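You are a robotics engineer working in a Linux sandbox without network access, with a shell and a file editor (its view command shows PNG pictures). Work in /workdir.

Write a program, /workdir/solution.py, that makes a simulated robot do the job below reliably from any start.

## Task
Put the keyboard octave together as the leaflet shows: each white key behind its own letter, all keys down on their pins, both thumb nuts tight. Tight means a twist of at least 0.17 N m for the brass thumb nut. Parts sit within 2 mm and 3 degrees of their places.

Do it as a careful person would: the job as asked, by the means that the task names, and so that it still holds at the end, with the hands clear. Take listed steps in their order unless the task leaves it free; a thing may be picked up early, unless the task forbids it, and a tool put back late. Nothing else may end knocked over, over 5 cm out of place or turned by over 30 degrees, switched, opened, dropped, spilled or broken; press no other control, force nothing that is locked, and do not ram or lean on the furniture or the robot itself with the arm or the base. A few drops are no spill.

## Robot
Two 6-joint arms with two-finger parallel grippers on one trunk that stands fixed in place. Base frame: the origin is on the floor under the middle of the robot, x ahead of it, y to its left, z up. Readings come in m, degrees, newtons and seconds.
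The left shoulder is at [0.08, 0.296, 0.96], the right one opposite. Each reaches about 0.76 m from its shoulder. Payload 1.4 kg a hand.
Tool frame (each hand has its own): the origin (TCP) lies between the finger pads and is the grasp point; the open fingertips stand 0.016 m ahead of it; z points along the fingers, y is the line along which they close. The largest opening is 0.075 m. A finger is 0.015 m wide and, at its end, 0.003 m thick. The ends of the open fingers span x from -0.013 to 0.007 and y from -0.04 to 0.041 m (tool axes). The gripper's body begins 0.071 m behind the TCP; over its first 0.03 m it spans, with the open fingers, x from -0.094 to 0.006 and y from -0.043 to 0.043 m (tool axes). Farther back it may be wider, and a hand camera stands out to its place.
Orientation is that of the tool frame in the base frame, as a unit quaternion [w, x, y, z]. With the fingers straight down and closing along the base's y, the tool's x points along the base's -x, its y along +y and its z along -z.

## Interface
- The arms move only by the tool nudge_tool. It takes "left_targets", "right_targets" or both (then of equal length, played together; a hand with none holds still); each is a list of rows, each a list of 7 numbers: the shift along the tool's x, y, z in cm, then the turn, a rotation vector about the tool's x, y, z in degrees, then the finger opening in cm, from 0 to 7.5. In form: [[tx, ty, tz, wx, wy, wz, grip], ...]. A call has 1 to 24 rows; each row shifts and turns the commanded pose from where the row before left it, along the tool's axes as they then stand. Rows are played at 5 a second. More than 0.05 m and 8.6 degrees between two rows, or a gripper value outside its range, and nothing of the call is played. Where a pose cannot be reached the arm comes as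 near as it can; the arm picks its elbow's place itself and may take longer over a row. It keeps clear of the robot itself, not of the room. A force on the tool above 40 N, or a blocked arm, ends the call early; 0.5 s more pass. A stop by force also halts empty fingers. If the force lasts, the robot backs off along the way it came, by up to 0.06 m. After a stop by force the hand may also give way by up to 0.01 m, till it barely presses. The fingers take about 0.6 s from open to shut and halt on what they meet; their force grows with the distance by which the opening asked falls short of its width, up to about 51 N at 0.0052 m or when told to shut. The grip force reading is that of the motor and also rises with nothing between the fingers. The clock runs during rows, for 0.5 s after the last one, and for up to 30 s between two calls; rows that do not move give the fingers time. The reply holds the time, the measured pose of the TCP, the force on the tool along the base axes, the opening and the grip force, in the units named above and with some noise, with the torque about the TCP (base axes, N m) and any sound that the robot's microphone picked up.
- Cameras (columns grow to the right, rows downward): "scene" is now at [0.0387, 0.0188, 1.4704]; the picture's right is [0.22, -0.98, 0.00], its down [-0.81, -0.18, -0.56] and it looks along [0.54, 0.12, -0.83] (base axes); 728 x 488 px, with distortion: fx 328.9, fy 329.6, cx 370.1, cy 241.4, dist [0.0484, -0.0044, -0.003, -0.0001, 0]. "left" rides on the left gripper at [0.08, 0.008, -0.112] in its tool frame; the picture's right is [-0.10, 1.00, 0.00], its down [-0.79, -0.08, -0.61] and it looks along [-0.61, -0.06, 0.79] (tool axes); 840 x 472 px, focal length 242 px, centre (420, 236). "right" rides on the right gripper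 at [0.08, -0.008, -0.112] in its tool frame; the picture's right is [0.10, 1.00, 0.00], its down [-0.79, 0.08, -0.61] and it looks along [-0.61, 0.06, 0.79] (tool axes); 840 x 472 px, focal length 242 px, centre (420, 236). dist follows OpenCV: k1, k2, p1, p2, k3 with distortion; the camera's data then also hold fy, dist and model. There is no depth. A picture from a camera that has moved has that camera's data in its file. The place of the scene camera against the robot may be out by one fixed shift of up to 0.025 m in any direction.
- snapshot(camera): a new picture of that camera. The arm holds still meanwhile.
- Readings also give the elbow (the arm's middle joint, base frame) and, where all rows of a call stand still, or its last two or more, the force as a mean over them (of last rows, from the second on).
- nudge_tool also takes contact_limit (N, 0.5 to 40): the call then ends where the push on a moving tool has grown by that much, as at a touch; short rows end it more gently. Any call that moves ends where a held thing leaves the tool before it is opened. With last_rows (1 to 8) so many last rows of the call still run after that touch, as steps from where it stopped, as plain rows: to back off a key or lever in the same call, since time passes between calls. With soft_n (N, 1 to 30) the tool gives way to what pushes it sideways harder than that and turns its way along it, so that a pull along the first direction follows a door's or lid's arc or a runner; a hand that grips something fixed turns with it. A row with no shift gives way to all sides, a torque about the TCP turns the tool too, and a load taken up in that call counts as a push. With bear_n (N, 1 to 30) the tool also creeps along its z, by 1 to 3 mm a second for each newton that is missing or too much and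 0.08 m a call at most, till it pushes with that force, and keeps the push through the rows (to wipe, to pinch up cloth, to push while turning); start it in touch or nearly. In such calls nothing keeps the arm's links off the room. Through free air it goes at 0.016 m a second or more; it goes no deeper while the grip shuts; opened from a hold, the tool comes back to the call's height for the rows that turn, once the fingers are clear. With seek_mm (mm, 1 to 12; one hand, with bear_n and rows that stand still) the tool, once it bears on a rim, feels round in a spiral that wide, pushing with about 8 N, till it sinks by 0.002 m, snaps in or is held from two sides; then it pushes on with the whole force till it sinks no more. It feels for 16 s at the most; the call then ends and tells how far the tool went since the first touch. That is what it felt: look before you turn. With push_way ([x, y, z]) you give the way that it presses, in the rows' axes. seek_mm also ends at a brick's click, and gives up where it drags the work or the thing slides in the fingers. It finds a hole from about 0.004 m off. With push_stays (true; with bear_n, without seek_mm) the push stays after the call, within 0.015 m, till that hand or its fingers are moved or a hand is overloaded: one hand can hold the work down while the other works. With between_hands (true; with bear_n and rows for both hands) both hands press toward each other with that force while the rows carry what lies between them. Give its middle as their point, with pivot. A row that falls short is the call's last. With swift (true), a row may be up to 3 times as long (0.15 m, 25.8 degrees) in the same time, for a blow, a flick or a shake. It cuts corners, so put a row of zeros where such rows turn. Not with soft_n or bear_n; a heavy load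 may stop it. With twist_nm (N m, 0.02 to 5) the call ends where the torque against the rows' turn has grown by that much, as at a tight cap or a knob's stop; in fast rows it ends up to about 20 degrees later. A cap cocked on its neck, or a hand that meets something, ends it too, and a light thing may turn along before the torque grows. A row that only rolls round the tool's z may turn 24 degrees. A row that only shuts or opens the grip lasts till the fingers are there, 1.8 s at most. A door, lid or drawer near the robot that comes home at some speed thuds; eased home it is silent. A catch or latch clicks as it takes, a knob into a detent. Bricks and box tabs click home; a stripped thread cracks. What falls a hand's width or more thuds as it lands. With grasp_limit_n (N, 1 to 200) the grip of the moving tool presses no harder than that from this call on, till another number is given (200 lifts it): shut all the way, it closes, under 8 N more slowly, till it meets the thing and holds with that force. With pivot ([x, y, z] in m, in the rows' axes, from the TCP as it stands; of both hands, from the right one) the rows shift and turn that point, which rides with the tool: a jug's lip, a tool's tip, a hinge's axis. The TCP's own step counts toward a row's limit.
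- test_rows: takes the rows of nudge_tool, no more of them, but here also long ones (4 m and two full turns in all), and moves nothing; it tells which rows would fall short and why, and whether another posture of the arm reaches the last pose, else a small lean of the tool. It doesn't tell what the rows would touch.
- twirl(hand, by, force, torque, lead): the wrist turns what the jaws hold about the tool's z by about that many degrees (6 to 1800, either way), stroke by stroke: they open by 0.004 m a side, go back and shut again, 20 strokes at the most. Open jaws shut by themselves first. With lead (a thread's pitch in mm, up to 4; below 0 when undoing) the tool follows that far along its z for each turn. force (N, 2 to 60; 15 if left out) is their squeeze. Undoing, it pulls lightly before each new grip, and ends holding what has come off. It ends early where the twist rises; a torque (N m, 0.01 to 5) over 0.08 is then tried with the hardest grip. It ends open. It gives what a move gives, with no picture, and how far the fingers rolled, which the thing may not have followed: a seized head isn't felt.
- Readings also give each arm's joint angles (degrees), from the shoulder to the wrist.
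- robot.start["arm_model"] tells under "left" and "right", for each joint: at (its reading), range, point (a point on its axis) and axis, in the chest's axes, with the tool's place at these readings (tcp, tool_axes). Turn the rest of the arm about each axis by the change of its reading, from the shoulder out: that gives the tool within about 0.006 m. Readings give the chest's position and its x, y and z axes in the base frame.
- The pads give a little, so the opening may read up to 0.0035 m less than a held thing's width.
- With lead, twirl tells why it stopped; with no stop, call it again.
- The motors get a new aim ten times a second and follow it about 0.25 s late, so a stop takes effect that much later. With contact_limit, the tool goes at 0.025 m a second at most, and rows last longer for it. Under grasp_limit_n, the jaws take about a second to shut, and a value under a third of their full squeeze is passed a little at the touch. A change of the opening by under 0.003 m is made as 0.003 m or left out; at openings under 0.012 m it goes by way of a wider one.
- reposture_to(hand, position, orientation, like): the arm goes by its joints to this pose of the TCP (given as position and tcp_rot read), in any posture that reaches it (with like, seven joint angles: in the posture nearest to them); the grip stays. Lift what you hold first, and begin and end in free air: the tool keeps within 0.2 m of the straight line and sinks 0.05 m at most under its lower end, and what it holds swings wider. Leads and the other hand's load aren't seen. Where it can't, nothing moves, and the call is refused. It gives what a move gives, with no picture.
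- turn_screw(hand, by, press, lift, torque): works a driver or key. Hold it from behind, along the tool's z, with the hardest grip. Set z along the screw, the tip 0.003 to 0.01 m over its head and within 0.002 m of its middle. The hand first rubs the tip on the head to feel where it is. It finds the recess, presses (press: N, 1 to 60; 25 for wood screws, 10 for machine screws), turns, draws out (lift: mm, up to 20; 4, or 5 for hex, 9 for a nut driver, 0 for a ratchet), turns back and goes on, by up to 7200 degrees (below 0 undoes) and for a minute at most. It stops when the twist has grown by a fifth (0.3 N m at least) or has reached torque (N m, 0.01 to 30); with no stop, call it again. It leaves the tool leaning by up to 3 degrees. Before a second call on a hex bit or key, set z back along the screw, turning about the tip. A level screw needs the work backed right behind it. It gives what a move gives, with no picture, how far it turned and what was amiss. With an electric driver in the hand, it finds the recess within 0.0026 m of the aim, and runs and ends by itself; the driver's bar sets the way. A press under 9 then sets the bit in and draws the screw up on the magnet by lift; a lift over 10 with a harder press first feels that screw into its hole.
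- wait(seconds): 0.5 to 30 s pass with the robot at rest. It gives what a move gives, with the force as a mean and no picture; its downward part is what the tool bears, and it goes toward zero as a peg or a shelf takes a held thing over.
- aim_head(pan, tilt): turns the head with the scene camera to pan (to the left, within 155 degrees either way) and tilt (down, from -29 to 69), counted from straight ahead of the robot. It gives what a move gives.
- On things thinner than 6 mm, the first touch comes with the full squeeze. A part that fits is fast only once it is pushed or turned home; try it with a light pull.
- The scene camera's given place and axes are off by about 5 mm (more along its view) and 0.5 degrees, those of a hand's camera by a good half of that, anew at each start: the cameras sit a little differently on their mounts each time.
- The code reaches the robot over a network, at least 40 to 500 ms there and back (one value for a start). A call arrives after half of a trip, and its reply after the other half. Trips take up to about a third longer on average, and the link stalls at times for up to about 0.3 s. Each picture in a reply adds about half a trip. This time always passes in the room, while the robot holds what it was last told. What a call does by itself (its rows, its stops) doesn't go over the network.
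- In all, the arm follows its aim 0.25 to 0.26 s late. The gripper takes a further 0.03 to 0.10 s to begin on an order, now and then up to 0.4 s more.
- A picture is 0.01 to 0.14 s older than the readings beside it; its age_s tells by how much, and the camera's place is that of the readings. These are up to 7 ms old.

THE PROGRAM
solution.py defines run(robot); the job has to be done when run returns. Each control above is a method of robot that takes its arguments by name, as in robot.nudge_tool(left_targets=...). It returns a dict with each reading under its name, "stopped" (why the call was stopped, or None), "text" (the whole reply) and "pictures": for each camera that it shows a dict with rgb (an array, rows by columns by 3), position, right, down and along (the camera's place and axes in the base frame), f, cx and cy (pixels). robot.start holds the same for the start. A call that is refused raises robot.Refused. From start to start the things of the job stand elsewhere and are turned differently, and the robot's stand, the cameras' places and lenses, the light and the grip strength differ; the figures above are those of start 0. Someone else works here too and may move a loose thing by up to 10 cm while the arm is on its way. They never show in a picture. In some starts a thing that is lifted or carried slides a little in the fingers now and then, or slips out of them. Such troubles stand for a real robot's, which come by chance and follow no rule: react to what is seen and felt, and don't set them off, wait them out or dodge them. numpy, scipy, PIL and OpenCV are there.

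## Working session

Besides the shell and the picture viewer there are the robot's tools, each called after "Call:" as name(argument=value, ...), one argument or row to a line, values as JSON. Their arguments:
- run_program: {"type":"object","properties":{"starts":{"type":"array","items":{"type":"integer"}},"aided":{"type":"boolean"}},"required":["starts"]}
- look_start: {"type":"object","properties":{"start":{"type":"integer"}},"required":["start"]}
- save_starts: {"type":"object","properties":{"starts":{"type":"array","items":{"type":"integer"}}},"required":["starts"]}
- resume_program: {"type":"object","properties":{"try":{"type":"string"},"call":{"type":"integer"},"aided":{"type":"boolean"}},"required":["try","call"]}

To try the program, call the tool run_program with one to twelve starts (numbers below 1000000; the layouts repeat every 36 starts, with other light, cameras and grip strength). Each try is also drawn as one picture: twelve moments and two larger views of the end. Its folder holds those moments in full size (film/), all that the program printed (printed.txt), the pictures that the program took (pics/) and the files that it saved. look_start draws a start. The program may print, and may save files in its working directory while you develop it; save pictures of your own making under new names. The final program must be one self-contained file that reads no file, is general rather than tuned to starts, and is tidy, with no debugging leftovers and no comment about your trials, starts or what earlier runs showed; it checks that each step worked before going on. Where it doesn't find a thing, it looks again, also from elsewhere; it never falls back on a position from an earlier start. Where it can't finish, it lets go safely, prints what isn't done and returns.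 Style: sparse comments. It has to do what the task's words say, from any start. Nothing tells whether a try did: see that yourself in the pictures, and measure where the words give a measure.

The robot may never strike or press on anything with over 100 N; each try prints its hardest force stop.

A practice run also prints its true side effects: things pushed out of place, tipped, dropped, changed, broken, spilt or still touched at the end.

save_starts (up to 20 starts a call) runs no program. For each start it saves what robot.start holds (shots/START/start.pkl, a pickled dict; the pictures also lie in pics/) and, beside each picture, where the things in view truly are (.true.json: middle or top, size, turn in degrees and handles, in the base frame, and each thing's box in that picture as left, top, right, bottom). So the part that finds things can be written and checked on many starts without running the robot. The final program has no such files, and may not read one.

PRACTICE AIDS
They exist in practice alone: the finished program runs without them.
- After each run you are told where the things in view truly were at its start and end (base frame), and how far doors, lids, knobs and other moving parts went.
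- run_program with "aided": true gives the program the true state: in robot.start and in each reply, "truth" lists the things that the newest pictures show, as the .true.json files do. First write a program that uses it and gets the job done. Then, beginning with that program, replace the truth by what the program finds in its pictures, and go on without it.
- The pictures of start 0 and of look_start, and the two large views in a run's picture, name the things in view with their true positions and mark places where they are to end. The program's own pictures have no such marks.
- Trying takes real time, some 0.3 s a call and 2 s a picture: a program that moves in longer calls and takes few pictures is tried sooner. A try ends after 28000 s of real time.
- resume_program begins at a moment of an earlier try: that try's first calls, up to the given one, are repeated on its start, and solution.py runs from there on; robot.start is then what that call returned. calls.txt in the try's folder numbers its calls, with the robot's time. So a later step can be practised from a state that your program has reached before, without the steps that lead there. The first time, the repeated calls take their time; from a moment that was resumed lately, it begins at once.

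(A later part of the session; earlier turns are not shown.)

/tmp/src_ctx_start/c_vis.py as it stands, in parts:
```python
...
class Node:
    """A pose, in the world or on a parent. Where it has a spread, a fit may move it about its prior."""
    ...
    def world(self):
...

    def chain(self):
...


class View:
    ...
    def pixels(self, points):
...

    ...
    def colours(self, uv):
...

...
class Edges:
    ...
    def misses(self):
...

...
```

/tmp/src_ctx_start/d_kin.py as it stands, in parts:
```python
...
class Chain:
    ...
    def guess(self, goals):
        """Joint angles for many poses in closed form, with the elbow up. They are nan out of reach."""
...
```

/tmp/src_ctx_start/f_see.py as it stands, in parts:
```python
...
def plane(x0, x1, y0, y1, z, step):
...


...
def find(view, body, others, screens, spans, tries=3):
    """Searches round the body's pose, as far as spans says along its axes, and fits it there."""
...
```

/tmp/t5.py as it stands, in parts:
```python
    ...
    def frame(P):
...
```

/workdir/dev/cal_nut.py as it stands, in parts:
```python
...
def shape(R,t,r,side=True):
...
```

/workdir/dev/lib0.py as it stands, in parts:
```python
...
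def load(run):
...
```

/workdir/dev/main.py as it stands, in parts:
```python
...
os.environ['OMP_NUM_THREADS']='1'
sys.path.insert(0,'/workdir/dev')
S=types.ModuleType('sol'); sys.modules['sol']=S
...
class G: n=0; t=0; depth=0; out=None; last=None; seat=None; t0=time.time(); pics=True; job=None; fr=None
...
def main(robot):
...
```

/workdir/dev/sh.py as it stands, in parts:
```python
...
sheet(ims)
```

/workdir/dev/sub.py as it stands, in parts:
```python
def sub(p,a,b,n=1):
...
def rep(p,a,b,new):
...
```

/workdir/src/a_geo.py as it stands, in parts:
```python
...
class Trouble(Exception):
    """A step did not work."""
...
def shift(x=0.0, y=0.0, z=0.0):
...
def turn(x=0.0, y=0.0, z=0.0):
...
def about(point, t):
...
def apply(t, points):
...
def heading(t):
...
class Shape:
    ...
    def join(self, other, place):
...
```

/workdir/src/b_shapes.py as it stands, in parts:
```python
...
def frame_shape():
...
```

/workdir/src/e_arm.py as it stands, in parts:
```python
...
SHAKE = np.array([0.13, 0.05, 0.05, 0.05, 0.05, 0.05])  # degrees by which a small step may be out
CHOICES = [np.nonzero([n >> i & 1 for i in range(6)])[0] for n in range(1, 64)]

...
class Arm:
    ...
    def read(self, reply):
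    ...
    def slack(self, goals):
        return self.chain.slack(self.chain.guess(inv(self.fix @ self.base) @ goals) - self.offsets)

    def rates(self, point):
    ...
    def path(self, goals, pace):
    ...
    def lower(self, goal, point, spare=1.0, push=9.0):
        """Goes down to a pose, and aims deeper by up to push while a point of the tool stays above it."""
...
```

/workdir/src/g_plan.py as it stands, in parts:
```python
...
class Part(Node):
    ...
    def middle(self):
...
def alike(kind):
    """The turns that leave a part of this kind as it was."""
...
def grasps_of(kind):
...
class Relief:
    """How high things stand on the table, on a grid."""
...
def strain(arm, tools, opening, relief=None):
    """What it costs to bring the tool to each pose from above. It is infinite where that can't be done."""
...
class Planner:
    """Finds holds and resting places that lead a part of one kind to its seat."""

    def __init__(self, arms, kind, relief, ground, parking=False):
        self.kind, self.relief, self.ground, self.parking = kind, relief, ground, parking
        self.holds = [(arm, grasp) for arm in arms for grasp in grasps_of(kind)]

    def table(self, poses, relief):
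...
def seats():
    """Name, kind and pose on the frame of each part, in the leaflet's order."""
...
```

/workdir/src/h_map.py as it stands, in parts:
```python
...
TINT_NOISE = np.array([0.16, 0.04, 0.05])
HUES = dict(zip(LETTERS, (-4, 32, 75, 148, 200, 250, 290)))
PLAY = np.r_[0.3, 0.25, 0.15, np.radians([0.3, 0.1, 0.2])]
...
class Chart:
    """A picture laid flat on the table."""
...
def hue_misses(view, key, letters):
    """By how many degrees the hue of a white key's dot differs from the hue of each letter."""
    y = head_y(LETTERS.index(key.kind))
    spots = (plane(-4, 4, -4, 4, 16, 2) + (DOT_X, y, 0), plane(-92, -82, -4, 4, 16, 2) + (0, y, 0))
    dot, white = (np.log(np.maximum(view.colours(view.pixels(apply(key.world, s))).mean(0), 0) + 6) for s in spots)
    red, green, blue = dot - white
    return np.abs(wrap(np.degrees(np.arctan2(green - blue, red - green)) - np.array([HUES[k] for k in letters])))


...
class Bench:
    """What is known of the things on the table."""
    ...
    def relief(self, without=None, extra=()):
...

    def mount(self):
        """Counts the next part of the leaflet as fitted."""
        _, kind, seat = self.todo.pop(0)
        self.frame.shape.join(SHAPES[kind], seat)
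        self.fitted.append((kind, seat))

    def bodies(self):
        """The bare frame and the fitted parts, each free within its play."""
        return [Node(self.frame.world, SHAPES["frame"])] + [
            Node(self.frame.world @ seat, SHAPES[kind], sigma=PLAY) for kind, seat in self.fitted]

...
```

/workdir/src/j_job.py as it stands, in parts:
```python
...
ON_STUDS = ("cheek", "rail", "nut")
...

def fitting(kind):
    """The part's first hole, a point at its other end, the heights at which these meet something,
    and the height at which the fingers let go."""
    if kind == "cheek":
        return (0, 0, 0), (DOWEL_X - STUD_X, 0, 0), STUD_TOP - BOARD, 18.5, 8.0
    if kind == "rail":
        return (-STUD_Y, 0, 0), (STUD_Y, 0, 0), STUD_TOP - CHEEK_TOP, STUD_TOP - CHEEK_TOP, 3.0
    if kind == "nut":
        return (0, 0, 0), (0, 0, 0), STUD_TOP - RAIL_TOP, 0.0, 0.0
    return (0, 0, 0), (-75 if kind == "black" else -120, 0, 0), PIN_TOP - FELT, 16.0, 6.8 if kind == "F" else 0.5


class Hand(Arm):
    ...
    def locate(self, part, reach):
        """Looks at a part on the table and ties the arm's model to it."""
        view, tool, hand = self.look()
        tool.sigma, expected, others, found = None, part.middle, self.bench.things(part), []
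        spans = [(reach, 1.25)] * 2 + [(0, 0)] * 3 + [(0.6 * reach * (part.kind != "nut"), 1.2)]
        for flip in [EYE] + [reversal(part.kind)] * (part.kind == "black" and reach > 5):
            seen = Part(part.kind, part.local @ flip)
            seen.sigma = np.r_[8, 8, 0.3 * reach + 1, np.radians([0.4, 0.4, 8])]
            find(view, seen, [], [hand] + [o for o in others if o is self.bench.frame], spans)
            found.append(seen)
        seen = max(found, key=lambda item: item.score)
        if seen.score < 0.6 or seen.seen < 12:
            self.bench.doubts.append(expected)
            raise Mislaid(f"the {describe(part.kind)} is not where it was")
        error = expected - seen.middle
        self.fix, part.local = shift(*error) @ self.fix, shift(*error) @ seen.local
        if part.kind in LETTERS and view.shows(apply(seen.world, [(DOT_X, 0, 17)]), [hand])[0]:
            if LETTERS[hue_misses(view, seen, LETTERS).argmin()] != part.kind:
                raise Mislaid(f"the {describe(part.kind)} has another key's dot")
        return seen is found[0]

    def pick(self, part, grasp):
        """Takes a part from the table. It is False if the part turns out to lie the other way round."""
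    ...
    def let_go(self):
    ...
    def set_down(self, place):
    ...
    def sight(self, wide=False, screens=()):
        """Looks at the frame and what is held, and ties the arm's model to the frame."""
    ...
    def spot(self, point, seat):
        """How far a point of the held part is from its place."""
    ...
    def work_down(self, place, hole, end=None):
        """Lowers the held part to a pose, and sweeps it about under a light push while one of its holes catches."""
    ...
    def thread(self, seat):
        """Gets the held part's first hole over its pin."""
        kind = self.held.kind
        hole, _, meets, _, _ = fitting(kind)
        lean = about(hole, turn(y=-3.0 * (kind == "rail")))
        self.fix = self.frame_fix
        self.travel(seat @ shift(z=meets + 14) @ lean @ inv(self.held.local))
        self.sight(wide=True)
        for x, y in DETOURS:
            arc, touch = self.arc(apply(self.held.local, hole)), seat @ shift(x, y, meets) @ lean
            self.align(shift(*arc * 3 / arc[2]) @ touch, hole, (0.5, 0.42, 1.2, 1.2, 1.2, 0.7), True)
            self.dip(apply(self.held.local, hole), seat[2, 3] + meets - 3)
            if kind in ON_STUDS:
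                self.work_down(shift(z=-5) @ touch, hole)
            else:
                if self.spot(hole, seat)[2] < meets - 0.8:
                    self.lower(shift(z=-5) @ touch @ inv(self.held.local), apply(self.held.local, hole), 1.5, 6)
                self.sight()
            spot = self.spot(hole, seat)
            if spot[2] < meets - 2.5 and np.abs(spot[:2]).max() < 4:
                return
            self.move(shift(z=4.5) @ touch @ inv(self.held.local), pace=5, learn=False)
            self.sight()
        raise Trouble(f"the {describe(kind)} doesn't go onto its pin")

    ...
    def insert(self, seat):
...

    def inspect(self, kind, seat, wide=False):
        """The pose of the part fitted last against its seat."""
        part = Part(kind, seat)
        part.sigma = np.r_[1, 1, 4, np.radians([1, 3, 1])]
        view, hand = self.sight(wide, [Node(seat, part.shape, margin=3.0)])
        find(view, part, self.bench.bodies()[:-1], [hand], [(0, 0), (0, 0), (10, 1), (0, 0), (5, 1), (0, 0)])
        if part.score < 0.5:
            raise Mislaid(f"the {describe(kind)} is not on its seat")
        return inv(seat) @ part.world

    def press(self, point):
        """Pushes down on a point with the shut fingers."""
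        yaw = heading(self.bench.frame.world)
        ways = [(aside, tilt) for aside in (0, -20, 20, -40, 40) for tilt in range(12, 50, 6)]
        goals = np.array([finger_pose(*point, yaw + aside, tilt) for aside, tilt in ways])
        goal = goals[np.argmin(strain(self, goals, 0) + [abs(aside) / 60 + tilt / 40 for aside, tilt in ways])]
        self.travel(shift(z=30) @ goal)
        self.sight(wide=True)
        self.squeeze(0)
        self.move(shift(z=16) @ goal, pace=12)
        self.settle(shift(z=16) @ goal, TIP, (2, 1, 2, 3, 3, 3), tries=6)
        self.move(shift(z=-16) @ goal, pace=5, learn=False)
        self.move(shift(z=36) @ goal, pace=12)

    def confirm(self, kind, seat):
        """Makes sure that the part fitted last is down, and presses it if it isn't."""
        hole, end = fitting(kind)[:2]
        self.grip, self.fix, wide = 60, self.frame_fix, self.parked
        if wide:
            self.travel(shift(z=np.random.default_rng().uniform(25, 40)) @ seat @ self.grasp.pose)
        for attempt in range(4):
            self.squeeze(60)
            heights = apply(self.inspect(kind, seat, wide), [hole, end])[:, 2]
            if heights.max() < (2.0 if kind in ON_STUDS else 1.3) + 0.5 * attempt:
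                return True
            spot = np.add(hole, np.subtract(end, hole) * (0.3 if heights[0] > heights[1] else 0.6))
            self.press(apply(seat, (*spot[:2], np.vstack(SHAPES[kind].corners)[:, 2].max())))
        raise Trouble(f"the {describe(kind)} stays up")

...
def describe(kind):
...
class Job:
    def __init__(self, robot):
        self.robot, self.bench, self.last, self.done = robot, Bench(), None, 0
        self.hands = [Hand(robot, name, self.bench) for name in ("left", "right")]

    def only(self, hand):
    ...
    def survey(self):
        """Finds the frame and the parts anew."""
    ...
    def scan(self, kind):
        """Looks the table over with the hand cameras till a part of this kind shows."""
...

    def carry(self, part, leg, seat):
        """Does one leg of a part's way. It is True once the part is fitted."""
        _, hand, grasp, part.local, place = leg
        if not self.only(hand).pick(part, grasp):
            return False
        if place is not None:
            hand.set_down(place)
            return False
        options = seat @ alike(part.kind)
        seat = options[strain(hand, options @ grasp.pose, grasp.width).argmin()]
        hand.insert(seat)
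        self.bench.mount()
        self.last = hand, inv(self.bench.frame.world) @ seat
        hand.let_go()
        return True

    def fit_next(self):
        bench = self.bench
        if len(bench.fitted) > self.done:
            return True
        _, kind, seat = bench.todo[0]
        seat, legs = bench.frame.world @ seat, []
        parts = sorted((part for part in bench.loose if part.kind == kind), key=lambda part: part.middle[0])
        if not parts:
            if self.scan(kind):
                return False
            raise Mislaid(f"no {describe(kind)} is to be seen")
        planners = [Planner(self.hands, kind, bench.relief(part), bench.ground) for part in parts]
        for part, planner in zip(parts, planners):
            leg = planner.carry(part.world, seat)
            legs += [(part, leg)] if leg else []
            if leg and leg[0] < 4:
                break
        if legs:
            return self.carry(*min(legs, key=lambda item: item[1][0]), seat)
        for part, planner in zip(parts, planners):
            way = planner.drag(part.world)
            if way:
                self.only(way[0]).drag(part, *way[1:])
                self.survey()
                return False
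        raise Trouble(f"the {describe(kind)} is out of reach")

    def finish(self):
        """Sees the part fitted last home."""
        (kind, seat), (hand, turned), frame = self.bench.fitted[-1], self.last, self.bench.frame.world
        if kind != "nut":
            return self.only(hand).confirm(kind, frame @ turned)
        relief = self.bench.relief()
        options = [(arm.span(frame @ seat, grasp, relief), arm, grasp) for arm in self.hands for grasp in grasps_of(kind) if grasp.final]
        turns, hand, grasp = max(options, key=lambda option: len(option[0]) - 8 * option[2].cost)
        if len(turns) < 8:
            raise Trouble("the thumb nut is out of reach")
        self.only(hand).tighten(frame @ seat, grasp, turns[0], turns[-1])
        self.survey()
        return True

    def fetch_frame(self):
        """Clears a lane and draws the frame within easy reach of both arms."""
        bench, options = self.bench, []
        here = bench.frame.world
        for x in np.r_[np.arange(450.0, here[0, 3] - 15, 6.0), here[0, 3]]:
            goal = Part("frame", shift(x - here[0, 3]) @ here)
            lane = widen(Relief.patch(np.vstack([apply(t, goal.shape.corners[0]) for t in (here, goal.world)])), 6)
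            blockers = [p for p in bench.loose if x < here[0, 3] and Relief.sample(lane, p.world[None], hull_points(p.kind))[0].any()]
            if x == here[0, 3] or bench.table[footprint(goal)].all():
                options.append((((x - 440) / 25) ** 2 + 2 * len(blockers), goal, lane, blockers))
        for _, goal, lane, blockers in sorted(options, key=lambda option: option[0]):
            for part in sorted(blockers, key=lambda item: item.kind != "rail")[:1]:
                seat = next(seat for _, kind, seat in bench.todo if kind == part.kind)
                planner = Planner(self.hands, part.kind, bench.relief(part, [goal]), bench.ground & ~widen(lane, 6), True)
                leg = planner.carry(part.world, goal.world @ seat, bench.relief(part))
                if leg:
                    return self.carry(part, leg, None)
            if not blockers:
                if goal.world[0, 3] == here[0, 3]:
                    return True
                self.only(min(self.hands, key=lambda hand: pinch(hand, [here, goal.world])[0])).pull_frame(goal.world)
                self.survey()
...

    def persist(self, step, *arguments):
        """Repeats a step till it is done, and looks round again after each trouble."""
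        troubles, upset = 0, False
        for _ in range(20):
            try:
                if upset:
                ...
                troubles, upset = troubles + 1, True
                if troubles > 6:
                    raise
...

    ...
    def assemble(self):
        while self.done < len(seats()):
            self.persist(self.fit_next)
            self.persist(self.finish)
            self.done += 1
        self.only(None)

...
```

```bash
cd /workdir; cat > /tmp/e3.py <<'E'
import sys; sys.path.insert(0,'/workdir/dev')
from sub import *
A='e_arm.py'; J='j_job.py'; M='h_map.py'
sub(A,'''        return self.chain.slack(self.chain.guess(inv(self.fix @ self.base) @ goals) - self.offsets)
''','''        """Degrees to spare at each of these poses. There are none where the hand would meet the trunk."""
        goals = inv(self.fix @ self.base) @ goals
        clear = (goals[:, 0] @ BULGES.T).min(1) > TRUNK
        return np.where(clear, self.chain.slack(self.chain.guess(goals) - self.offsets), -1.0)
''')
sub(A,'CHOICES =','BULGES = np.array([(80, 0, -112, 1), (-35, 45, -85, 1), (-35, -45, -85, 1), (0, 0, 0, 1), (-45, 0, -160, 1)])\nTRUNK = 193.0\nCHOICES =')
sub(M,'(-4, 32, 75, 148, 200, 250, 290)','(-7, 25, 72, 150, 204, 254, 286)')
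rep(M,'    spots = (plane(-4, 4','    return np.abs(wrap','''    spots = (plane(-4.5, 4.5, -4.5, 4.5, 16, 1.5) + (DOT_X, y, 0), plane(-92, -84, -5, 5, 16, 2) + (0, y, 0))
    dot, white = (view.colours(view.pixels(apply(key.world, s))).mean(0) + 1 for s in spots)
    red, green, blue = dot / white
''')
sub(J,'''            if LETTERS[hue_misses(view, seen, LETTERS).argmin()] != part.kind:
''','''            misses = hue_misses(view, seen, LETTERS)
            if misses[LETTERS.index(part.kind)] > misses.min() + 10:
''')
E
python /tmp/e3.py; cat > dev/t_plan.py <<'E'
exec(open('/workdir/dev/main.py').read())
LY=pickle.load(open('/workdir/dev/layouts.pkl','rb')); G.out=open('/dev/null','w')
class R:
    def __init__(s,st): s.start=st
for s in map(int,sys.argv[1:]):
    st=pickle.load(open('/workdir/shots/%d/start.pkl'%s,'rb')); c,F,tp=LY[s]; job=S.Job(R(st)); b=job.bench
    b.frame=S.Part('frame',S.shift(min(0,455-F[0,3]))@F); b.loose=[S.Part(S.LETTERS[k] if k in range(7) else k,T) for k,T in tp if k!='frame']
    b.clutter=np.zeros(S.Relief.SIZE); loc=S.apply(S.inv(F),S.Chart.GRID); b.table=(loc[...,0]>-240)&(loc[...,0]<130)&(abs(loc[...,1])<440); b.ground=b.table
    o='%d F(%d,%d)'%(s,*F[:2,3]); t0=time.time()
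    for name,kind,seat in S.seats()[:-1]:
        ps=sorted([p for p in b.loose if p.kind==kind],key=lambda p:p.middle[0])
        if not ps: continue
        p=ps[0]
        if p.middle[0]<400:
            leg=S.Planner(job.hands,kind,b.relief(p),b.ground).carry(p.world,b.frame.world@seat)
            if not leg or leg[0]>7: o+=' %s(%d,%d,%d):%s'%(kind,*p.middle[:2],S.heading(p.world),leg and '%.0f'%leg[0])
        b.loose.remove(p)
    print(o,flush=True)
E
(python dev/t_plan.py $(seq 0 2 35) > /tmp/m0.txt 2>&1 &  python dev/t_plan.py $(seq 1 2 35) > /tmp/m1.txt 2>&1; wait); sort -n /tmp/m0.txt /tmp/m1.txt
```

```text
0 F(600,120)
1 F(600,69)
2 F(501,-34)
3 F(602,63)
4 F(451,115)
5 F(452,118)
6 F(500,-30)
7 F(450,19)
8 F(551,115) rail(353,126,83):None
9 F(500,19)
10 F(550,-30) rail(388,-64,-75):None
11 F(600,-30)
12 F(450,-30)
13 F(600,-35)
14 F(550,19) rail(377,39,70):None
15 F(600,69)
16 F(601,66)
17 F(451,18)
18 F(500,113)
19 F(500,-80)
20 F(500,70)
21 F(600,69)
22 F(500,-80)
23 F(550,-30) rail(384,-60,101):None
24 F(450,69)
25 F(451,-33)
26 F(550,-30) rail(373,-10,74):None
27 F(600,-30)
28 F(501,15) rail(375,17,91):None
29 F(551,-81)
30 F(450,-30)
31 F(601,-32)
32 F(554,114) rail(391,95,109):None
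33 F(550,119) rail(385,124,82):None
34 F(450,17)
35 F(500,-30)
```

```bash
cd /workdir; cat > /tmp/e4.py <<'E'
import sys; sys.path.insert(0,'/workdir/dev')
from sub import *
A='e_arm.py'; J='j_job.py'; M='h_map.py'; P='g_plan.py'
sub(J,'''        lean = about(hole, turn(y=-3.0 * (kind == "rail")))
''','''        lean, depth = about(hole, turn(y=-3.0 * (kind == "rail"))), 8.5 if kind == "nut" else 5.0
''')
sub(J,'self.work_down(shift(z=-5) @ touch, hole)','self.work_down(shift(z=-depth) @ touch, hole)')
sub(J,'self.lower(shift(z=-5) @ touch','self.lower(shift(z=-depth) @ touch')
sub(J,'if spot[2] < meets - 2.5 and','if spot[2] < meets - depth + (2.8 if kind == "nut" else 2.5) and')
rep(J,'    def inspect(','    def press(','''    def inspect(self, kind, seat, wide=False):
        """The pose of the part fitted last against its seat."""
        part, seated, others = Part(kind, seat), Part(kind, seat), self.bench.bodies()[:-1]
        part.sigma, seated.sigma = np.r_[1, 1, 4, np.radians([1, 3, 1])], 2 * PLAY
        view, hand = self.sight(wide, [Node(seat, part.shape, margin=3.0)])
        fit([(view, [seated], others + [hand])], (2, 1.5))
        find(view, part, others, [hand], [(0, 0), (0, 0), (10, 1), (0, 0), (5, 1), (0, 0)])
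        if seated.score > part.score - {"nut": 0.0, "black": 0.16}.get(kind, 0.1):
            part = seated
        lying = inv(seat) @ part.world
        if part.score < 0.5 or lying[2, 3] < -4:
            raise Absent(f"the {describe(kind)} is not on its seat")
        return lying

''')
sub(J,'''def fitting(kind):''','''class Absent(Mislaid):
    """A part that was fitted doesn't show on its seat."""


def fitting(kind):''')
rep(M,'    def mount(self):','    def bodies(','''    def count(self, number):
        """Counts so many parts of the leaflet as fitted."""
        self.todo, self.fitted = seats()[number:], [(kind, seat) for _, kind, seat in seats()[:number]]
        self.frame.shape = frame_shape()
        for kind, seat in self.fitted:
            self.frame.shape.join(SHAPES[kind], seat)

''')
sub(J,'self.bench.mount()','self.bench.count(self.done + 1)')
sub(J,'''        if len(bench.fitted) > self.done:
            return True
''','')
sub(J,'''        planners = [Planner(self.hands, kind, bench.relief(part), bench.ground) for part in parts]
''','''        planners = [self.planner(kind, bench.relief(part), bench.ground) for part in parts]
''')
sub(J,'planner = Planner(self.hands, part.kind,','planner = self.planner(part.kind,')
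sub(J,'''    def carry(self, part, leg, seat):
        """Does one leg of a part's way. It is True once the part is fitted."""
        _, hand, grasp, part.local, place = leg
        if not self.only(hand).pick(part, grasp):
            return False
        if place is not None:
            hand.set_down(place)
            return False
''','''    def planner(self, kind, relief, ground, parking=False):
        for hand in self.hands:
            hand.fix = EYE
        holds = [(hand, grasp) for hand in self.hands for grasp in grasps_of(kind)]
        for hand, grasp in holds:
            grasp.cost += 1.5 * sum(hand is other and np.allclose(grasp.pose, pose) for other, pose in self.failed)
        return Planner(holds, kind, relief, ground, parking)

    def carry(self, part, leg, seat):
        """Does one leg of a part's way, to a resting place or to its seat."""
        _, hand, grasp, part.local, place = leg
        self.failed.append((hand, grasp.pose))
        if self.only(hand).pick(part, grasp):
            if place is None:
                self.fit(hand, seat)
            else:
                hand.set_down(place)
        self.failed.pop()

    def fit(self, hand, seat):
''')
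sub(J,'''        options = seat @ alike(part.kind)
        seat = options[strain(hand, options @ grasp.pose, grasp.width).argmin()]
''','''        options = seat @ alike(hand.held.kind)
        seat = options[strain(hand, options @ hand.grasp.pose, hand.grasp.width).argmin()]
''')
sub(J,'''        hand.let_go()
        return True
''','''        hand.let_go()
''')
sub(J,'''        self.robot, self.bench, self.last, self.done = robot, Bench(), None, 0
''','''        self.robot, self.bench, self.done, self.absences = robot, Bench(), 0, 0
        self.last, self.failed = None, []
''')
sub(J,'''            if self.scan(kind):
                return False
''','''            if self.scan(kind):
                return
''')
sub(J,'''                self.survey()
                return False
        raise Trouble(f"the {describe(kind)} is out of reach")''','''                return self.survey()
        raise Trouble(f"the {describe(kind)} is out of reach")''')
sub(J,'''        self.survey()
        return True

    def fetch_frame''','''        self.survey()

    def advance(self):
        """Takes the next step with the part whose turn it is. It is True once that part is home."""
        if len(self.bench.fitted) == self.done:
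            return self.fit_next()
        try:
            self.finish()
        except Absent:
            self.absences += 1
            if self.absences % 2 == 0:
                self.bench.count(self.done)
            raise
        self.done, self.absences, self.failed = self.done + 1, 0, []
        return True

    def fetch_frame''')
sub(J,'''            self.persist(self.fit_next)
            self.persist(self.finish)
            self.done += 1
''','''            self.persist(self.advance)
''')
sub(J,'for _ in range(20):\n            try:','for _ in range(30):\n            try:')
sub(J,'troubles > 6','troubles > 8')
sub(J,'''            if heights.max() < (2.0 if kind in ON_STUDS else 1.3) + 0.5 * attempt:
                return True''','''            if heights.max() < (2.0 if kind in ON_STUDS else 1.5) + 0.5 * attempt:
                return''')
sub(P,'''    def __init__(self, arms, kind, relief, ground, parking=False):
        self.kind, self.relief, self.ground, self.parking = kind, relief, ground, parking
        self.holds = [(arm, grasp) for arm in arms for grasp in grasps_of(kind)]
''','''    def __init__(self, holds, kind, relief, ground, parking):
        self.holds, self.kind, self.relief, self.ground, self.parking = holds, kind, relief, ground, parking
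''')
E
python /tmp/e4.py; sed -i 's/S.Planner(job.hands,kind,b.relief(p),b.ground)/job.planner(kind,b.relief(p),b.ground)/' dev/t_plan.py; python dev/t_plan.py 4; awk '$1>=984 && $1<=1015' runs/028_start3/trace.txt | cut -c1-150; ls runs/028_start3/pics | awk -F_ '$1>=990 && $1<=1003' | tr '\n' ' '; python dev/sh.py 28.3 0.7 'pics/996_left.png' 'd0996*'
```

```text
4 F(451,115)
 984 1750   pick= open 22.6 score 1.00 in hand [ 0.66  0.04 -0.41 -0.03  0.25  0.  ]
 984 1750   set_down right
 991 1762  carry= False real 2176
 991 1762  carry nut(386,-56,39)0.00 left cost 0.5 tilt 20 at [-4.  0.  4.] -> None
 996 1779    locate RAISED Mislaid('the thumb nut is not where it was')
 996 1779   pick RAISED Mislaid('the thumb nut is not where it was')
 996 1779  carry RAISED Mislaid('the thumb nut is not where it was')
1001 1792  survey= frame [455.84  91.28  -2.53] 0.83 nut(382,-66,0)0.26 nut(694,-234,0)0.12 missing []
1001 1792  carry nut(382,-66,0)0.26 left cost 0.5 tilt 20 at [-4.  0.  4.] -> None
1004 1802    locate= 1.00/59 fix [ 3.99  9.8  -2.17] yaw -40.9
1006 1804    locate= 1.00/59 fix [ 5.51 10.07 -1.63] yaw -40.9
1015 1817   pick= open 22.2 score 1.00 in hand [ 0.42 -0.07 -0.16  0.03 -0.77 -0.  ]
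1015 1817   thread nut
1000_left.json 1000_left.png 1002_left.json 1002_left.png 997_left.json 997_left.png 
```

View /tmp/a.png

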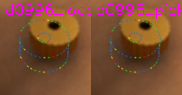

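Call:
run_program(
  starts=[1,2,4,6,7,8,9,10],
)

```text
start 1: the program ran to its end; ended at 2825 s after 1696 calls; force stops 0; side effects: none; picture: runs/030_start1/film.png
truly, at the start (base frame, m): red dot key middle [0.473, 0.286, 0.748], turned -91.0 degrees; orange dot key middle [0.702, 0.379, 0.748], turned -112.0 degrees; yellow dot key middle [0.458, 0.41, 0.748], turned -93.0 degrees; green dot key middle [0.473, 0.238, 0.748], turned -86.0 degrees; teal dot key middle [0.657, 0.281, 0.748], turned -86.0 degrees; blue dot key middle [0.651, 0.226, 0.748], turned -86.0 degrees; purple dot key middle [0.454, 0.339, 0.748], turned -87.0 degrees; black key middle [0.441, -0.103, 0.754], turned -91.0 degrees; black key middle [0.447, -0.146, 0.754], turned -89.0 degrees; black key middle [0.455, -0.189, 0.754], turned -87.0 degrees; black key middle [0.448, -0.237, 0.754], turned -92.0 degrees; black key middle [0.445, -0.287, 0.754], turned -73.0 degrees; cheek block middle [0.738, -0.267, 0.751], turned 138.0 degrees; cheek block middle [0.634, -0.121, 0.751], turned -112.0 degrees; stop rail middle [0.432, 0.055, 0.746], turned -77.0 degrees; brass thumb nut middle [0.558, -0.248, 0.747], turned -119.0 degrees
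truly, at the end (base frame, m): red dot key middle [0.474, 0.139, 0.773], turned -92.0 degrees; orange dot key middle [0.473, 0.115, 0.773], turned -92.0 degrees; yellow dot key middle [0.473, 0.091, 0.773], turned -92.0 degrees; green dot key middle [0.472, 0.068, 0.773], turned -92.0 degrees; teal dot key middle [0.472, 0.045, 0.773], turned -92.0 degrees; blue dot key middle [0.47, 0.022, 0.773], turned -92.0 degrees; purple dot key middle [0.47, -0.002, 0.773], turned -92.0 degrees; black key middle [0.497, 0.13, 0.779], turned -92.0 degrees; black key middle [0.496, 0.059, 0.779], turned -92.0 degrees; black key middle [0.494, 0.006, 0.779], turned -92.0 degrees; black key middle [0.495, 0.033, 0.779], turned -92.0 degrees; black key middle [0.497, 0.1, 0.779], turned -92.0 degrees; cheek block middle [0.474, -0.029, 0.772], turned 88.0 degrees; cheek block middle [0.48, 0.166, 0.772], turned -92.0 degrees; stop rail middle [0.537, 0.067, 0.788], turned -92.0 degrees; brass thumb nut middle [0.54, 0.164, 0.801], turned -79.0 degrees
Looking again: the right arm can't reach along its way.
Looking again: the cheek block doesn't go down.
Looking again: the cheek block doesn't go down.
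Looking again: the thumb nut is not where it was.
Looking again: the thumb nut is not where it was.
Looking again: the thumb nut is not where it was.
Looking again: the thumb nut is not between the fingers.
DONE real 5182

start 2: the program ran to its end; ended at 2228 s after 1048 calls; force stops 0; side effects: none; picture: runs/030_start2/film.png
truly, at the start (base frame, m): red dot key middle [0.355, 0.188, 0.748], turned -92.0 degrees; orange dot key middle [0.581, 0.27, 0.748], turned -94.0 degrees; yellow dot key middle [0.398, 0.297, 0.748], turned -84.0 degrees; green dot key middle [0.369, 0.136, 0.748], turned -94.0 degrees; teal dot key middle [0.535, 0.194, 0.748], turned -90.0 degrees; blue dot key middle [0.551, 0.133, 0.748], turned 75.0 degrees; purple dot key middle [0.382, 0.243, 0.748], turned -84.0 degrees; black key middle [0.336, -0.158, 0.754], turned -103.0 degrees; black key middle [0.362, -0.217, 0.754], turned -98.0 degrees; black key middle [0.389, -0.281, 0.754], turned -86.0 degrees; black key middle [0.406, -0.328, 0.754], turned 102.0 degrees; black key middle [0.375, -0.39, 0.754], turned -75.0 degrees; cheek block middle [0.504, -0.209, 0.751], turned -65.0 degrees; cheek block middle [0.658, -0.387, 0.751], turned -1.0 degrees; stop rail middle [0.337, -0.013, 0.746], turned 101.0 degrees; brass thumb nut middle [0.498, -0.298, 0.747], turned -97.0 degrees
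truly, at the end (base frame, m): red dot key middle [0.473, 0.039, 0.773], turned -90.0 degrees; orange dot key middle [0.473, 0.015, 0.773], turned -90.0 degrees; yellow dot key middle [0.473, -0.008, 0.773], turned -90.0 degrees; green dot key middle [0.474, -0.032, 0.773], turned -90.0 degrees; teal dot key middle [0.474, -0.055, 0.773], turned -90.0 degrees; blue dot key middle [0.474, -0.078, 0.773], turned -90.0 degrees; purple dot key middle [0.474, -0.102, 0.773], turned -90.0 degrees; black key middle [0.497, 0.03, 0.779], turned -90.0 degrees; black key middle [0.497, 0.001, 0.779], turned -90.0 degrees; black key middle [0.498, -0.067, 0.779], turned -90.0 degrees; black key middle [0.497, -0.093, 0.779], turned -90.0 degrees; black key middle [0.498, -0.04, 0.779], turned -90.0 degrees; cheek block middle [0.479, -0.129, 0.772], turned -90.0 degrees; cheek block middle [0.478, 0.066, 0.772], turned 90.0 degrees; stop rail middle [0.538, -0.031, 0.788], turned 90.0 degrees; brass thumb nut middle [0.538, 0.066, 0.801], turned -62.0 degrees
Looking again: the cheek block is not where it was.
Looking again: the thumb nut is not between the fingers.
DONE real 4088

start 4: the program ran to its end; ended at 2273 s after 1237 calls; force stops 0; side effects: none; picture: runs/030_start4/film.png
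truly, at the start (base frame, m): red dot key middle [0.33, 0.343, 0.748], turned -90.0 degrees; orange dot key middle [0.581, 0.426, 0.748], turned -106.0 degrees; yellow dot key middle [0.359, 0.442, 0.748], turned -94.0 degrees; green dot key middle [0.329, 0.29, 0.748], turned -100.0 degrees; teal dot key middle [0.52, 0.336, 0.748], turned 86.0 degrees; blue dot key middle [0.5, 0.286, 0.748], turned -94.0 degrees; purple dot key middle [0.33, 0.396, 0.748], turned -90.0 degrees; black key middle [0.384, -0.054, 0.754], turned -93.0 degrees; black key middle [0.331, -0.099, 0.754], turned -92.0 degrees; black key middle [0.323, -0.136, 0.754], turned -93.0 degrees; black key middle [0.287, -0.178, 0.754], turned -93.0 degrees; black key middle [0.395, -0.252, 0.754], turned -103.0 degrees; cheek block middle [0.586, 0.11, 0.751], turned 175.0 degrees; cheek block middle [0.593, -0.194, 0.751], turned 16.0 degrees; stop rail middle [0.307, 0.086, 0.746], turned -76.0 degrees; brass thumb nut middle [0.527, -0.112, 0.747], turned -120.0 degrees
truly, at the end (base frame, m): red dot key middle [0.463, 0.187, 0.773], turned -90.0 degrees; orange dot key middle [0.463, 0.163, 0.773], turned -90.0 degrees; yellow dot key middle [0.463, 0.14, 0.773], turned -90.0 degrees; green dot key middle [0.462, 0.116, 0.773], turned -90.0 degrees; teal dot key middle [0.462, 0.093, 0.773], turned -90.0 degrees; blue dot key middle [0.462, 0.069, 0.773], turned -90.0 degrees; purple dot key middle [0.462, 0.046, 0.773], turned -90.0 degrees; black key middle [0.486, 0.107, 0.779], turned -91.0 degrees; black key middle [0.486, 0.148, 0.779], turned -90.0 degrees; black key middle [0.486, 0.178, 0.779], turned -91.0 degrees; black key middle [0.486, 0.054, 0.779], turned -91.0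 degrees; black key middle [0.486, 0.081, 0.779], turned -90.0 degrees; cheek block middle [0.468, 0.213, 0.772], turned -90.0 degrees; cheek block middle [0.468, 0.019, 0.772], turned 90.0 degrees; stop rail middle [0.528, 0.116, 0.788], turned -91.0 degrees; brass thumb nut middle [0.527, 0.018, 0.801], turned -125.0 degrees
Looking again: the left arm stopped (stopped in row 6 (left hand): the held thing left the tool; the commanded pose is now the measured one).
Looking again: the thumb nut is not between the fingers.
DONE real 4492

start 6: the program ran to its end; ended at 1773 s after 894 calls; force stops 0; side effects: none; picture: runs/030_start6/film.png
truly, at the start (base frame, m): red dot key middle [0.365, 0.18, 0.748], turned -90.0 degrees; orange dot key middle [0.618, 0.243, 0.748], turned -70.0 degrees; yellow dot key middle [0.492, 0.319, 0.748], turned -85.0 degrees; green dot key middle [0.359, 0.119, 0.748], turned -88.0 degrees; teal dot key middle [0.542, 0.178, 0.748], turned -91.0 degrees; blue dot key middle [0.546, 0.123, 0.748], turned -86.0 degrees; purple dot key middle [0.391, 0.242, 0.748], turned -107.0 degrees; black key middle [0.363, -0.18, 0.754], turned -88.0 degrees; black key middle [0.335, -0.233, 0.754], turned -96.0 degrees; black key middle [0.411, -0.294, 0.754], turned -90.0 degrees; black key middle [0.346, -0.329, 0.754], turned -85.0 degrees; black key middle [0.445, -0.382, 0.754], turned -90.0 degrees; cheek block middle [0.514, -0.2, 0.751], turned -76.0 degrees; cheek block middle [0.645, -0.426, 0.751], turned 95.0 degrees; stop rail middle [0.355, -0.047, 0.746], turned -77.0 degrees; brass thumb nut middle [0.603, -0.35, 0.747], turned -70.0 degrees
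truly, at the end (base frame, m): red dot key middle [0.445, 0.04, 0.773], turned -89.0 degrees; orange dot key middle [0.445, 0.016, 0.773], turned -89.0 degrees; yellow dot key middle [0.445, -0.008, 0.773], turned -89.0 degrees; green dot key middle [0.445, -0.031, 0.773], turned -89.0 degrees; teal dot key middle [0.446, -0.055, 0.773], turned -89.0 degrees; blue dot key middle [0.447, -0.078, 0.773], turned -89.0 degrees; purple dot key middle [0.447, -0.102, 0.773], turned -89.0 degrees; black key middle [0.47, -0.04, 0.779], turned -89.0 degrees; black key middle [0.468, 0.031, 0.779], turned -89.0 degrees; black key middle [0.47, -0.066, 0.779], turned -89.0 degrees; black key middle [0.469, 0.002, 0.779], turned -89.0 degrees; black key middle [0.471, -0.092, 0.779], turned -89.0 degrees; cheek block middle [0.514, -0.2, 0.751], turned -76.0 degrees; cheek block middle [0.449, 0.066, 0.772], turned 91.0 degrees; stop rail middle [0.511, -0.201, 0.767], turned -165.0 degrees; brass thumb nut middle [0.603, -0.35, 0.747], turned -70.0 degrees
Looking again: no cheek block is to be seen.
Looking again: no cheek block is to be seen.
Looking again: no cheek block is to be seen.
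Looking again: no cheek block is to be seen.
Looking again: no cheek block is to be seen.
Looking again: no cheek block is to be seen.
Looking again: no cheek block is to be seen.
Looking again: no cheek block is to be seen.
GAVE UP at 13 no cheek block is to be seen

start 7: the program ran to its end; ended at 1307 s after 809 calls; force stops 1, the hardest at 40 N; side effects: none; picture: runs/030_start7/film.png
truly, at the start (base frame, m): red dot key middle [0.316, 0.25, 0.748], turned -89.0 degrees; orange dot key middle [0.573, 0.301, 0.748], turned -97.0 degrees; yellow dot key middle [0.318, 0.351, 0.748], turned -86.0 degrees; green dot key middle [0.315, 0.196, 0.748], turned -82.0 degrees; teal dot key middle [0.494, 0.248, 0.748], turned -90.0 degrees; blue dot key middle [0.506, 0.194, 0.748], turned -91.0 degrees; purple dot key middle [0.336, 0.3, 0.748], turned -95.0 degrees; black key middle [0.312, -0.153, 0.754], turned -94.0 degrees; black key middle [0.379, -0.19, 0.754], turned -87.0 degrees; black key middle [0.307, -0.245, 0.754], turned -92.0 degrees; black key middle [0.295, -0.285, 0.754], turned -85.0 degrees; black key middle [0.387, -0.347, 0.754], turned -67.0 degrees; cheek block middle [0.647, -0.352, 0.751], turned -159.0 degrees; cheek block middle [0.523, -0.168, 0.751], turned -107.0 degrees; stop rail middle [0.294, 0.042, 0.746], turned -70.0 degrees; brass thumb nut middle [0.412, -0.281, 0.747], turned -71.0 degrees
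truly, at the end (base frame, m): red dot key middle [0.46, 0.091, 0.773], turned -90.0 degrees; orange dot key middle [0.46, 0.067, 0.773], turned -90.0 degrees; yellow dot key middle [0.46, 0.043, 0.773], turned -90.0 degrees; green dot key middle [0.46, 0.02, 0.773], turned -90.0 degrees; teal dot key middle [0.46, -0.004, 0.773], turned -90.0 degrees; blue dot key middle [0.46, -0.027, 0.773], turned -90.0 degrees; purple dot key middle [0.46, -0.05, 0.773], turned -90.0 degrees; black key middle [0.484, 0.081, 0.779], turned -90.0 degrees; black key middle [0.483, 0.053, 0.779], turned -90.0 degrees; black key middle [0.484, -0.015, 0.779], turned -90.0 degrees; black key middle [0.283, -0.284, 0.754], turned -86.0 degrees; black key middle [0.483, 0.011, 0.779], turned -90.0 degrees; cheek block middle [0.647, -0.352, 0.751], turned -159.0 degrees; cheek block middle [0.523, -0.168, 0.751], turned -107.0 degrees; stop rail middle [0.294, 0.042, 0.746], turned -70.0 degrees; brass thumb nut middle [0.412, -0.281, 0.747], turned -71.0 degrees
Looking again: the right arm can't reach along its way.
Looking again: the right arm can't reach along its way.
Looking again: the right arm can't reach its goal.
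Looking again: the right arm can't reach along its way.
Looking again: the right arm can't reach its goal.
Looking again: the right arm can't reach along its way.
Looking again: the right arm can't reach its goal.
Looking again: the right arm stopped (stopped in row 1 (right hand): the force on the tool passed its limit at 40 N (the readings are from after the stop); the commanded pose is now the measured one).
GAVE UP at 11 the right arm stopped (out of reach)

start 8: the program ran to its end; ended at 2796 s after 1524 calls; force stops 0; side effects: none; picture: runs/030_start8/film.png
truly, at the start (base frame, m): red dot key middle [0.419, 0.334, 0.748], turned -94.0 degrees; orange dot key middle [0.664, 0.419, 0.748], turned -108.0 degrees; yellow dot key middle [0.433, 0.453, 0.748], turned -96.0 degrees; green dot key middle [0.408, 0.284, 0.748], turned -90.0 degrees; teal dot key middle [0.607, 0.35, 0.748], turned -84.0 degrees; blue dot key middle [0.618, 0.29, 0.748], turned -94.0 degrees; purple dot key middle [0.438, 0.386, 0.748], turned -97.0 degrees; black key middle [0.402, -0.045, 0.754], turned -97.0 degrees; black key middle [0.419, -0.09, 0.754], turned -85.0 degrees; black key middle [0.417, -0.133, 0.754], turned -94.0 degrees; black key middle [0.401, -0.17, 0.754], turned -85.0 degrees; black key middle [0.406, -0.223, 0.754], turned -77.0 degrees; cheek block middle [0.601, -0.053, 0.751], turned 99.0 degrees; cheek block middle [0.581, -0.11, 0.751], turned -91.0 degrees; stop rail middle [0.353, 0.126, 0.746], turned -97.0 degrees; brass thumb nut middle [0.553, -0.227, 0.747], turned -102.0 degrees
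truly, at the end (base frame, m): red dot key middle [0.483, 0.192, 0.773], turned -90.0 degrees; orange dot key middle [0.483, 0.168, 0.773], turned -91.0 degrees; yellow dot key middle [0.483, 0.145, 0.773], turned -91.0 degrees; green dot key middle [0.482, 0.122, 0.773], turned -91.0 degrees; teal dot key middle [0.482, 0.098, 0.773], turned -91.0 degrees; blue dot key middle [0.481, 0.074, 0.773], turned -91.0 degrees; purple dot key middle [0.482, 0.051, 0.773], turned -91.0 degrees; black key middle [0.506, 0.183, 0.779], turned -91.0 degrees; black key middle [0.506, 0.059, 0.779], turned -91.0 degrees; black key middle [0.505, 0.112, 0.779], turned -91.0 degrees; black key middle [0.507, 0.154, 0.779], turned -90.0 degrees; black key middle [0.505, 0.086, 0.779], turned -91.0 degrees; cheek block middle [0.486, 0.024, 0.772], turned 89.0 degrees; cheek block middle [0.488, 0.219, 0.772], turned -91.0 degrees; stop rail middle [0.548, 0.12, 0.788], turned -91.0 degrees; brass thumb nut middle [0.548, 0.218, 0.801], turned -39.0 degrees
Looking again: the left arm stopped (out of reach).
Looking again: the right arm can't reach along its way.
Looking again: the cheek block doesn't go down.
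DONE real 5540

start 9: the program ran to its end; ended at 1907 s after 1040 calls; force stops 0; side effects: none; picture: runs/030_start9/film.png
truly, at the start (base frame, m): red dot key middle [0.37, 0.232, 0.748], turned -88.0 degrees; orange dot key middle [0.632, 0.318, 0.748], turned -78.0 degrees; yellow dot key middle [0.352, 0.366, 0.748], turned -93.0 degrees; green dot key middle [0.392, 0.184, 0.748], turned -86.0 degrees; teal dot key middle [0.545, 0.246, 0.748], turned -93.0 degrees; blue dot key middle [0.577, 0.187, 0.748], turned -95.0 degrees; purple dot key middle [0.362, 0.318, 0.748], turned -94.0 degrees; black key middle [0.478, -0.148, 0.754], turned -70.0 degrees; black key middle [0.328, -0.135, 0.754], turned -95.0 degrees; black key middle [0.361, -0.216, 0.754], turned -110.0 degrees; black key middle [0.396, -0.271, 0.754], turned -96.0 degrees; black key middle [0.401, -0.358, 0.754], turned -90.0 degrees; cheek block middle [0.635, -0.043, 0.751], turned 173.0 degrees; cheek block middle [0.576, -0.215, 0.751], turned -80.0 degrees; stop rail middle [0.326, 0.029, 0.746], turned 85.0 degrees; brass thumb nut middle [0.512, -0.279, 0.747], turned -108.0 degrees
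truly, at the end (base frame, m): red dot key middle [0.474, 0.091, 0.773], turned -92.0 degrees; orange dot key middle [0.473, 0.067, 0.773], turned -92.0 degrees; yellow dot key middle [0.472, 0.044, 0.773], turned -92.0 degrees; green dot key middle [0.471, 0.02, 0.773], turned -92.0 degrees; teal dot key middle [0.471, -0.003, 0.773], turned -92.0 degrees; blue dot key middle [0.469, -0.026, 0.773], turned -92.0 degrees; purple dot key middle [0.468, -0.05, 0.773], turned -93.0 degrees; black key middle [0.493, -0.042, 0.779], turned -92.0 degrees; black key middle [0.498, 0.081, 0.779], turned -92.0 degrees; black key middle [0.496, 0.052, 0.779], turned -92.0 degrees; black key middle [0.494, 0.011, 0.779], turned -93.0 degrees; black key middle [0.494, -0.015, 0.779], turned -93.0 degrees; cheek block middle [0.472, -0.077, 0.772], turned 88.0 degrees; cheek block middle [0.481, 0.118, 0.772], turned -93.0 degrees; stop rail middle [0.536, 0.018, 0.788], turned 88.0 degrees; brass thumb nut middle [0.54, 0.115, 0.801], turned -47.0 degrees
Looking again: the right arm can't reach its goal.
DONE real 3494

start 10: the program ran to its end; ended at 2194 s after 1262 calls; force stops 0; side effects: none; picture: runs/030_start10/film.png
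truly, at the start (base frame, m): red dot key middle [0.405, 0.194, 0.748], turned -98.0 degrees; orange dot key middle [0.628, 0.254, 0.748], turned -93.0 degrees; yellow dot key middle [0.476, 0.306, 0.748], turned -97.0 degrees; green dot key middle [0.422, 0.133, 0.748], turned -90.0 degrees; teal dot key middle [0.605, 0.202, 0.748], turned -89.0 degrees; blue dot key middle [0.614, 0.132, 0.748], turned -94.0 degrees; purple dot key middle [0.417, 0.253, 0.748], turned -94.0 degrees; black key middle [0.4, -0.204, 0.754], turned -90.0 degrees; black key middle [0.427, -0.246, 0.754], turned -91.0 degrees; black key middle [0.409, -0.285, 0.754], turned -79.0 degrees; black key middle [0.382, -0.332, 0.754], turned -88.0 degrees; black key middle [0.526, -0.411, 0.754], turned -110.0 degrees; cheek block middle [0.587, -0.189, 0.751], turned -87.0 degrees; cheek block middle [0.607, -0.24, 0.751], turned -88.0 degrees; stop rail middle [0.388, -0.064, 0.746], turned 105.0 degrees; brass thumb nut middle [0.501, -0.317, 0.747], turned -87.0 degrees
truly, at the end (base frame, m): red dot key middle [0.468, 0.039, 0.773], turned -88.0 degrees; orange dot key middle [0.469, 0.015, 0.773], turned -88.0 degrees; yellow dot key middle [0.47, -0.008, 0.773], turned -88.0 degrees; green dot key middle [0.47, -0.032, 0.773], turned -88.0 degrees; teal dot key middle [0.471, -0.056, 0.773], turned -88.0 degrees; blue dot key middle [0.472, -0.079, 0.773], turned -88.0 degrees; purple dot key middle [0.473, -0.102, 0.773], turned -88.0 degrees; black key middle [0.493, 0.001, 0.779], turned -88.0 degrees; black key middle [0.495, -0.067, 0.779], turned -89.0 degrees; black key middle [0.494, -0.04, 0.779], turned -89.0 degrees; black key middle [0.492, 0.03, 0.779], turned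 -89.0 degrees; black key middle [0.496, -0.093, 0.779], turned -88.0 degrees; cheek block middle [0.472, 0.066, 0.772], turned -88.0 degrees; cheek block middle [0.478, -0.13, 0.772], turned -88.0 degrees; stop rail middle [0.535, -0.029, 0.788], turned 92.0 degrees; brass thumb nut middle [0.532, 0.068, 0.801], turned -31.0 degrees
Looking again: the left arm can't reach along its way.
Looking again: the thumb nut is not where it was.
Looking again: the thumb nut is out of reach.
DONE real 3890
```

```bash
cd /workdir; awk 'NR%6==2' /tmp/mon.txt; for d in runs/030_*; do echo $d $(stat -c %y $d/solution.py | cut -c12-19) $(stat -c %y $d/trace.txt| cut -c12-19); done
```

```text
18:47:16 1227 2.31 17 1454
18:53:17 1836 1.26 17 2078.31
18:59:17 1905 0.66 17 2175.14
19:05:17 1731 0.51 17 1962.38
19:11:17 1892 0.49 17 2097.62
19:17:17 1519 0.43 15 1696.68
19:23:17 1376 0.10 13 1477.33
19:29:17 1443 0.42 13 1532.2
19:35:18 1359 0.14 13 1462.74
19:41:18 1276 0.27 13 1381.16
19:47:18 1133 0.08 11 1198.83
19:53:18 1061 0.22 9 1008.56
19:59:18 824 0.16 7 749.66
20:05:18 643 0.00 5 502.076
20:11:18 652 0.01 5 493.672
20:17:19 448 0.00 3 245.276
runs/030_start1 18:46:44 20:13:07
runs/030_start10 18:47:08 19:52:00
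runs/030_start2 18:47:05 19:55:15
runs/030_start4 18:46:44 20:01:37
runs/030_start6 18:46:43 19:20:54
runs/030_start7 18:46:44 19:13:50
runs/030_start8 18:47:05 20:19:27
runs/030_start9 18:47:08 19:45:24
```

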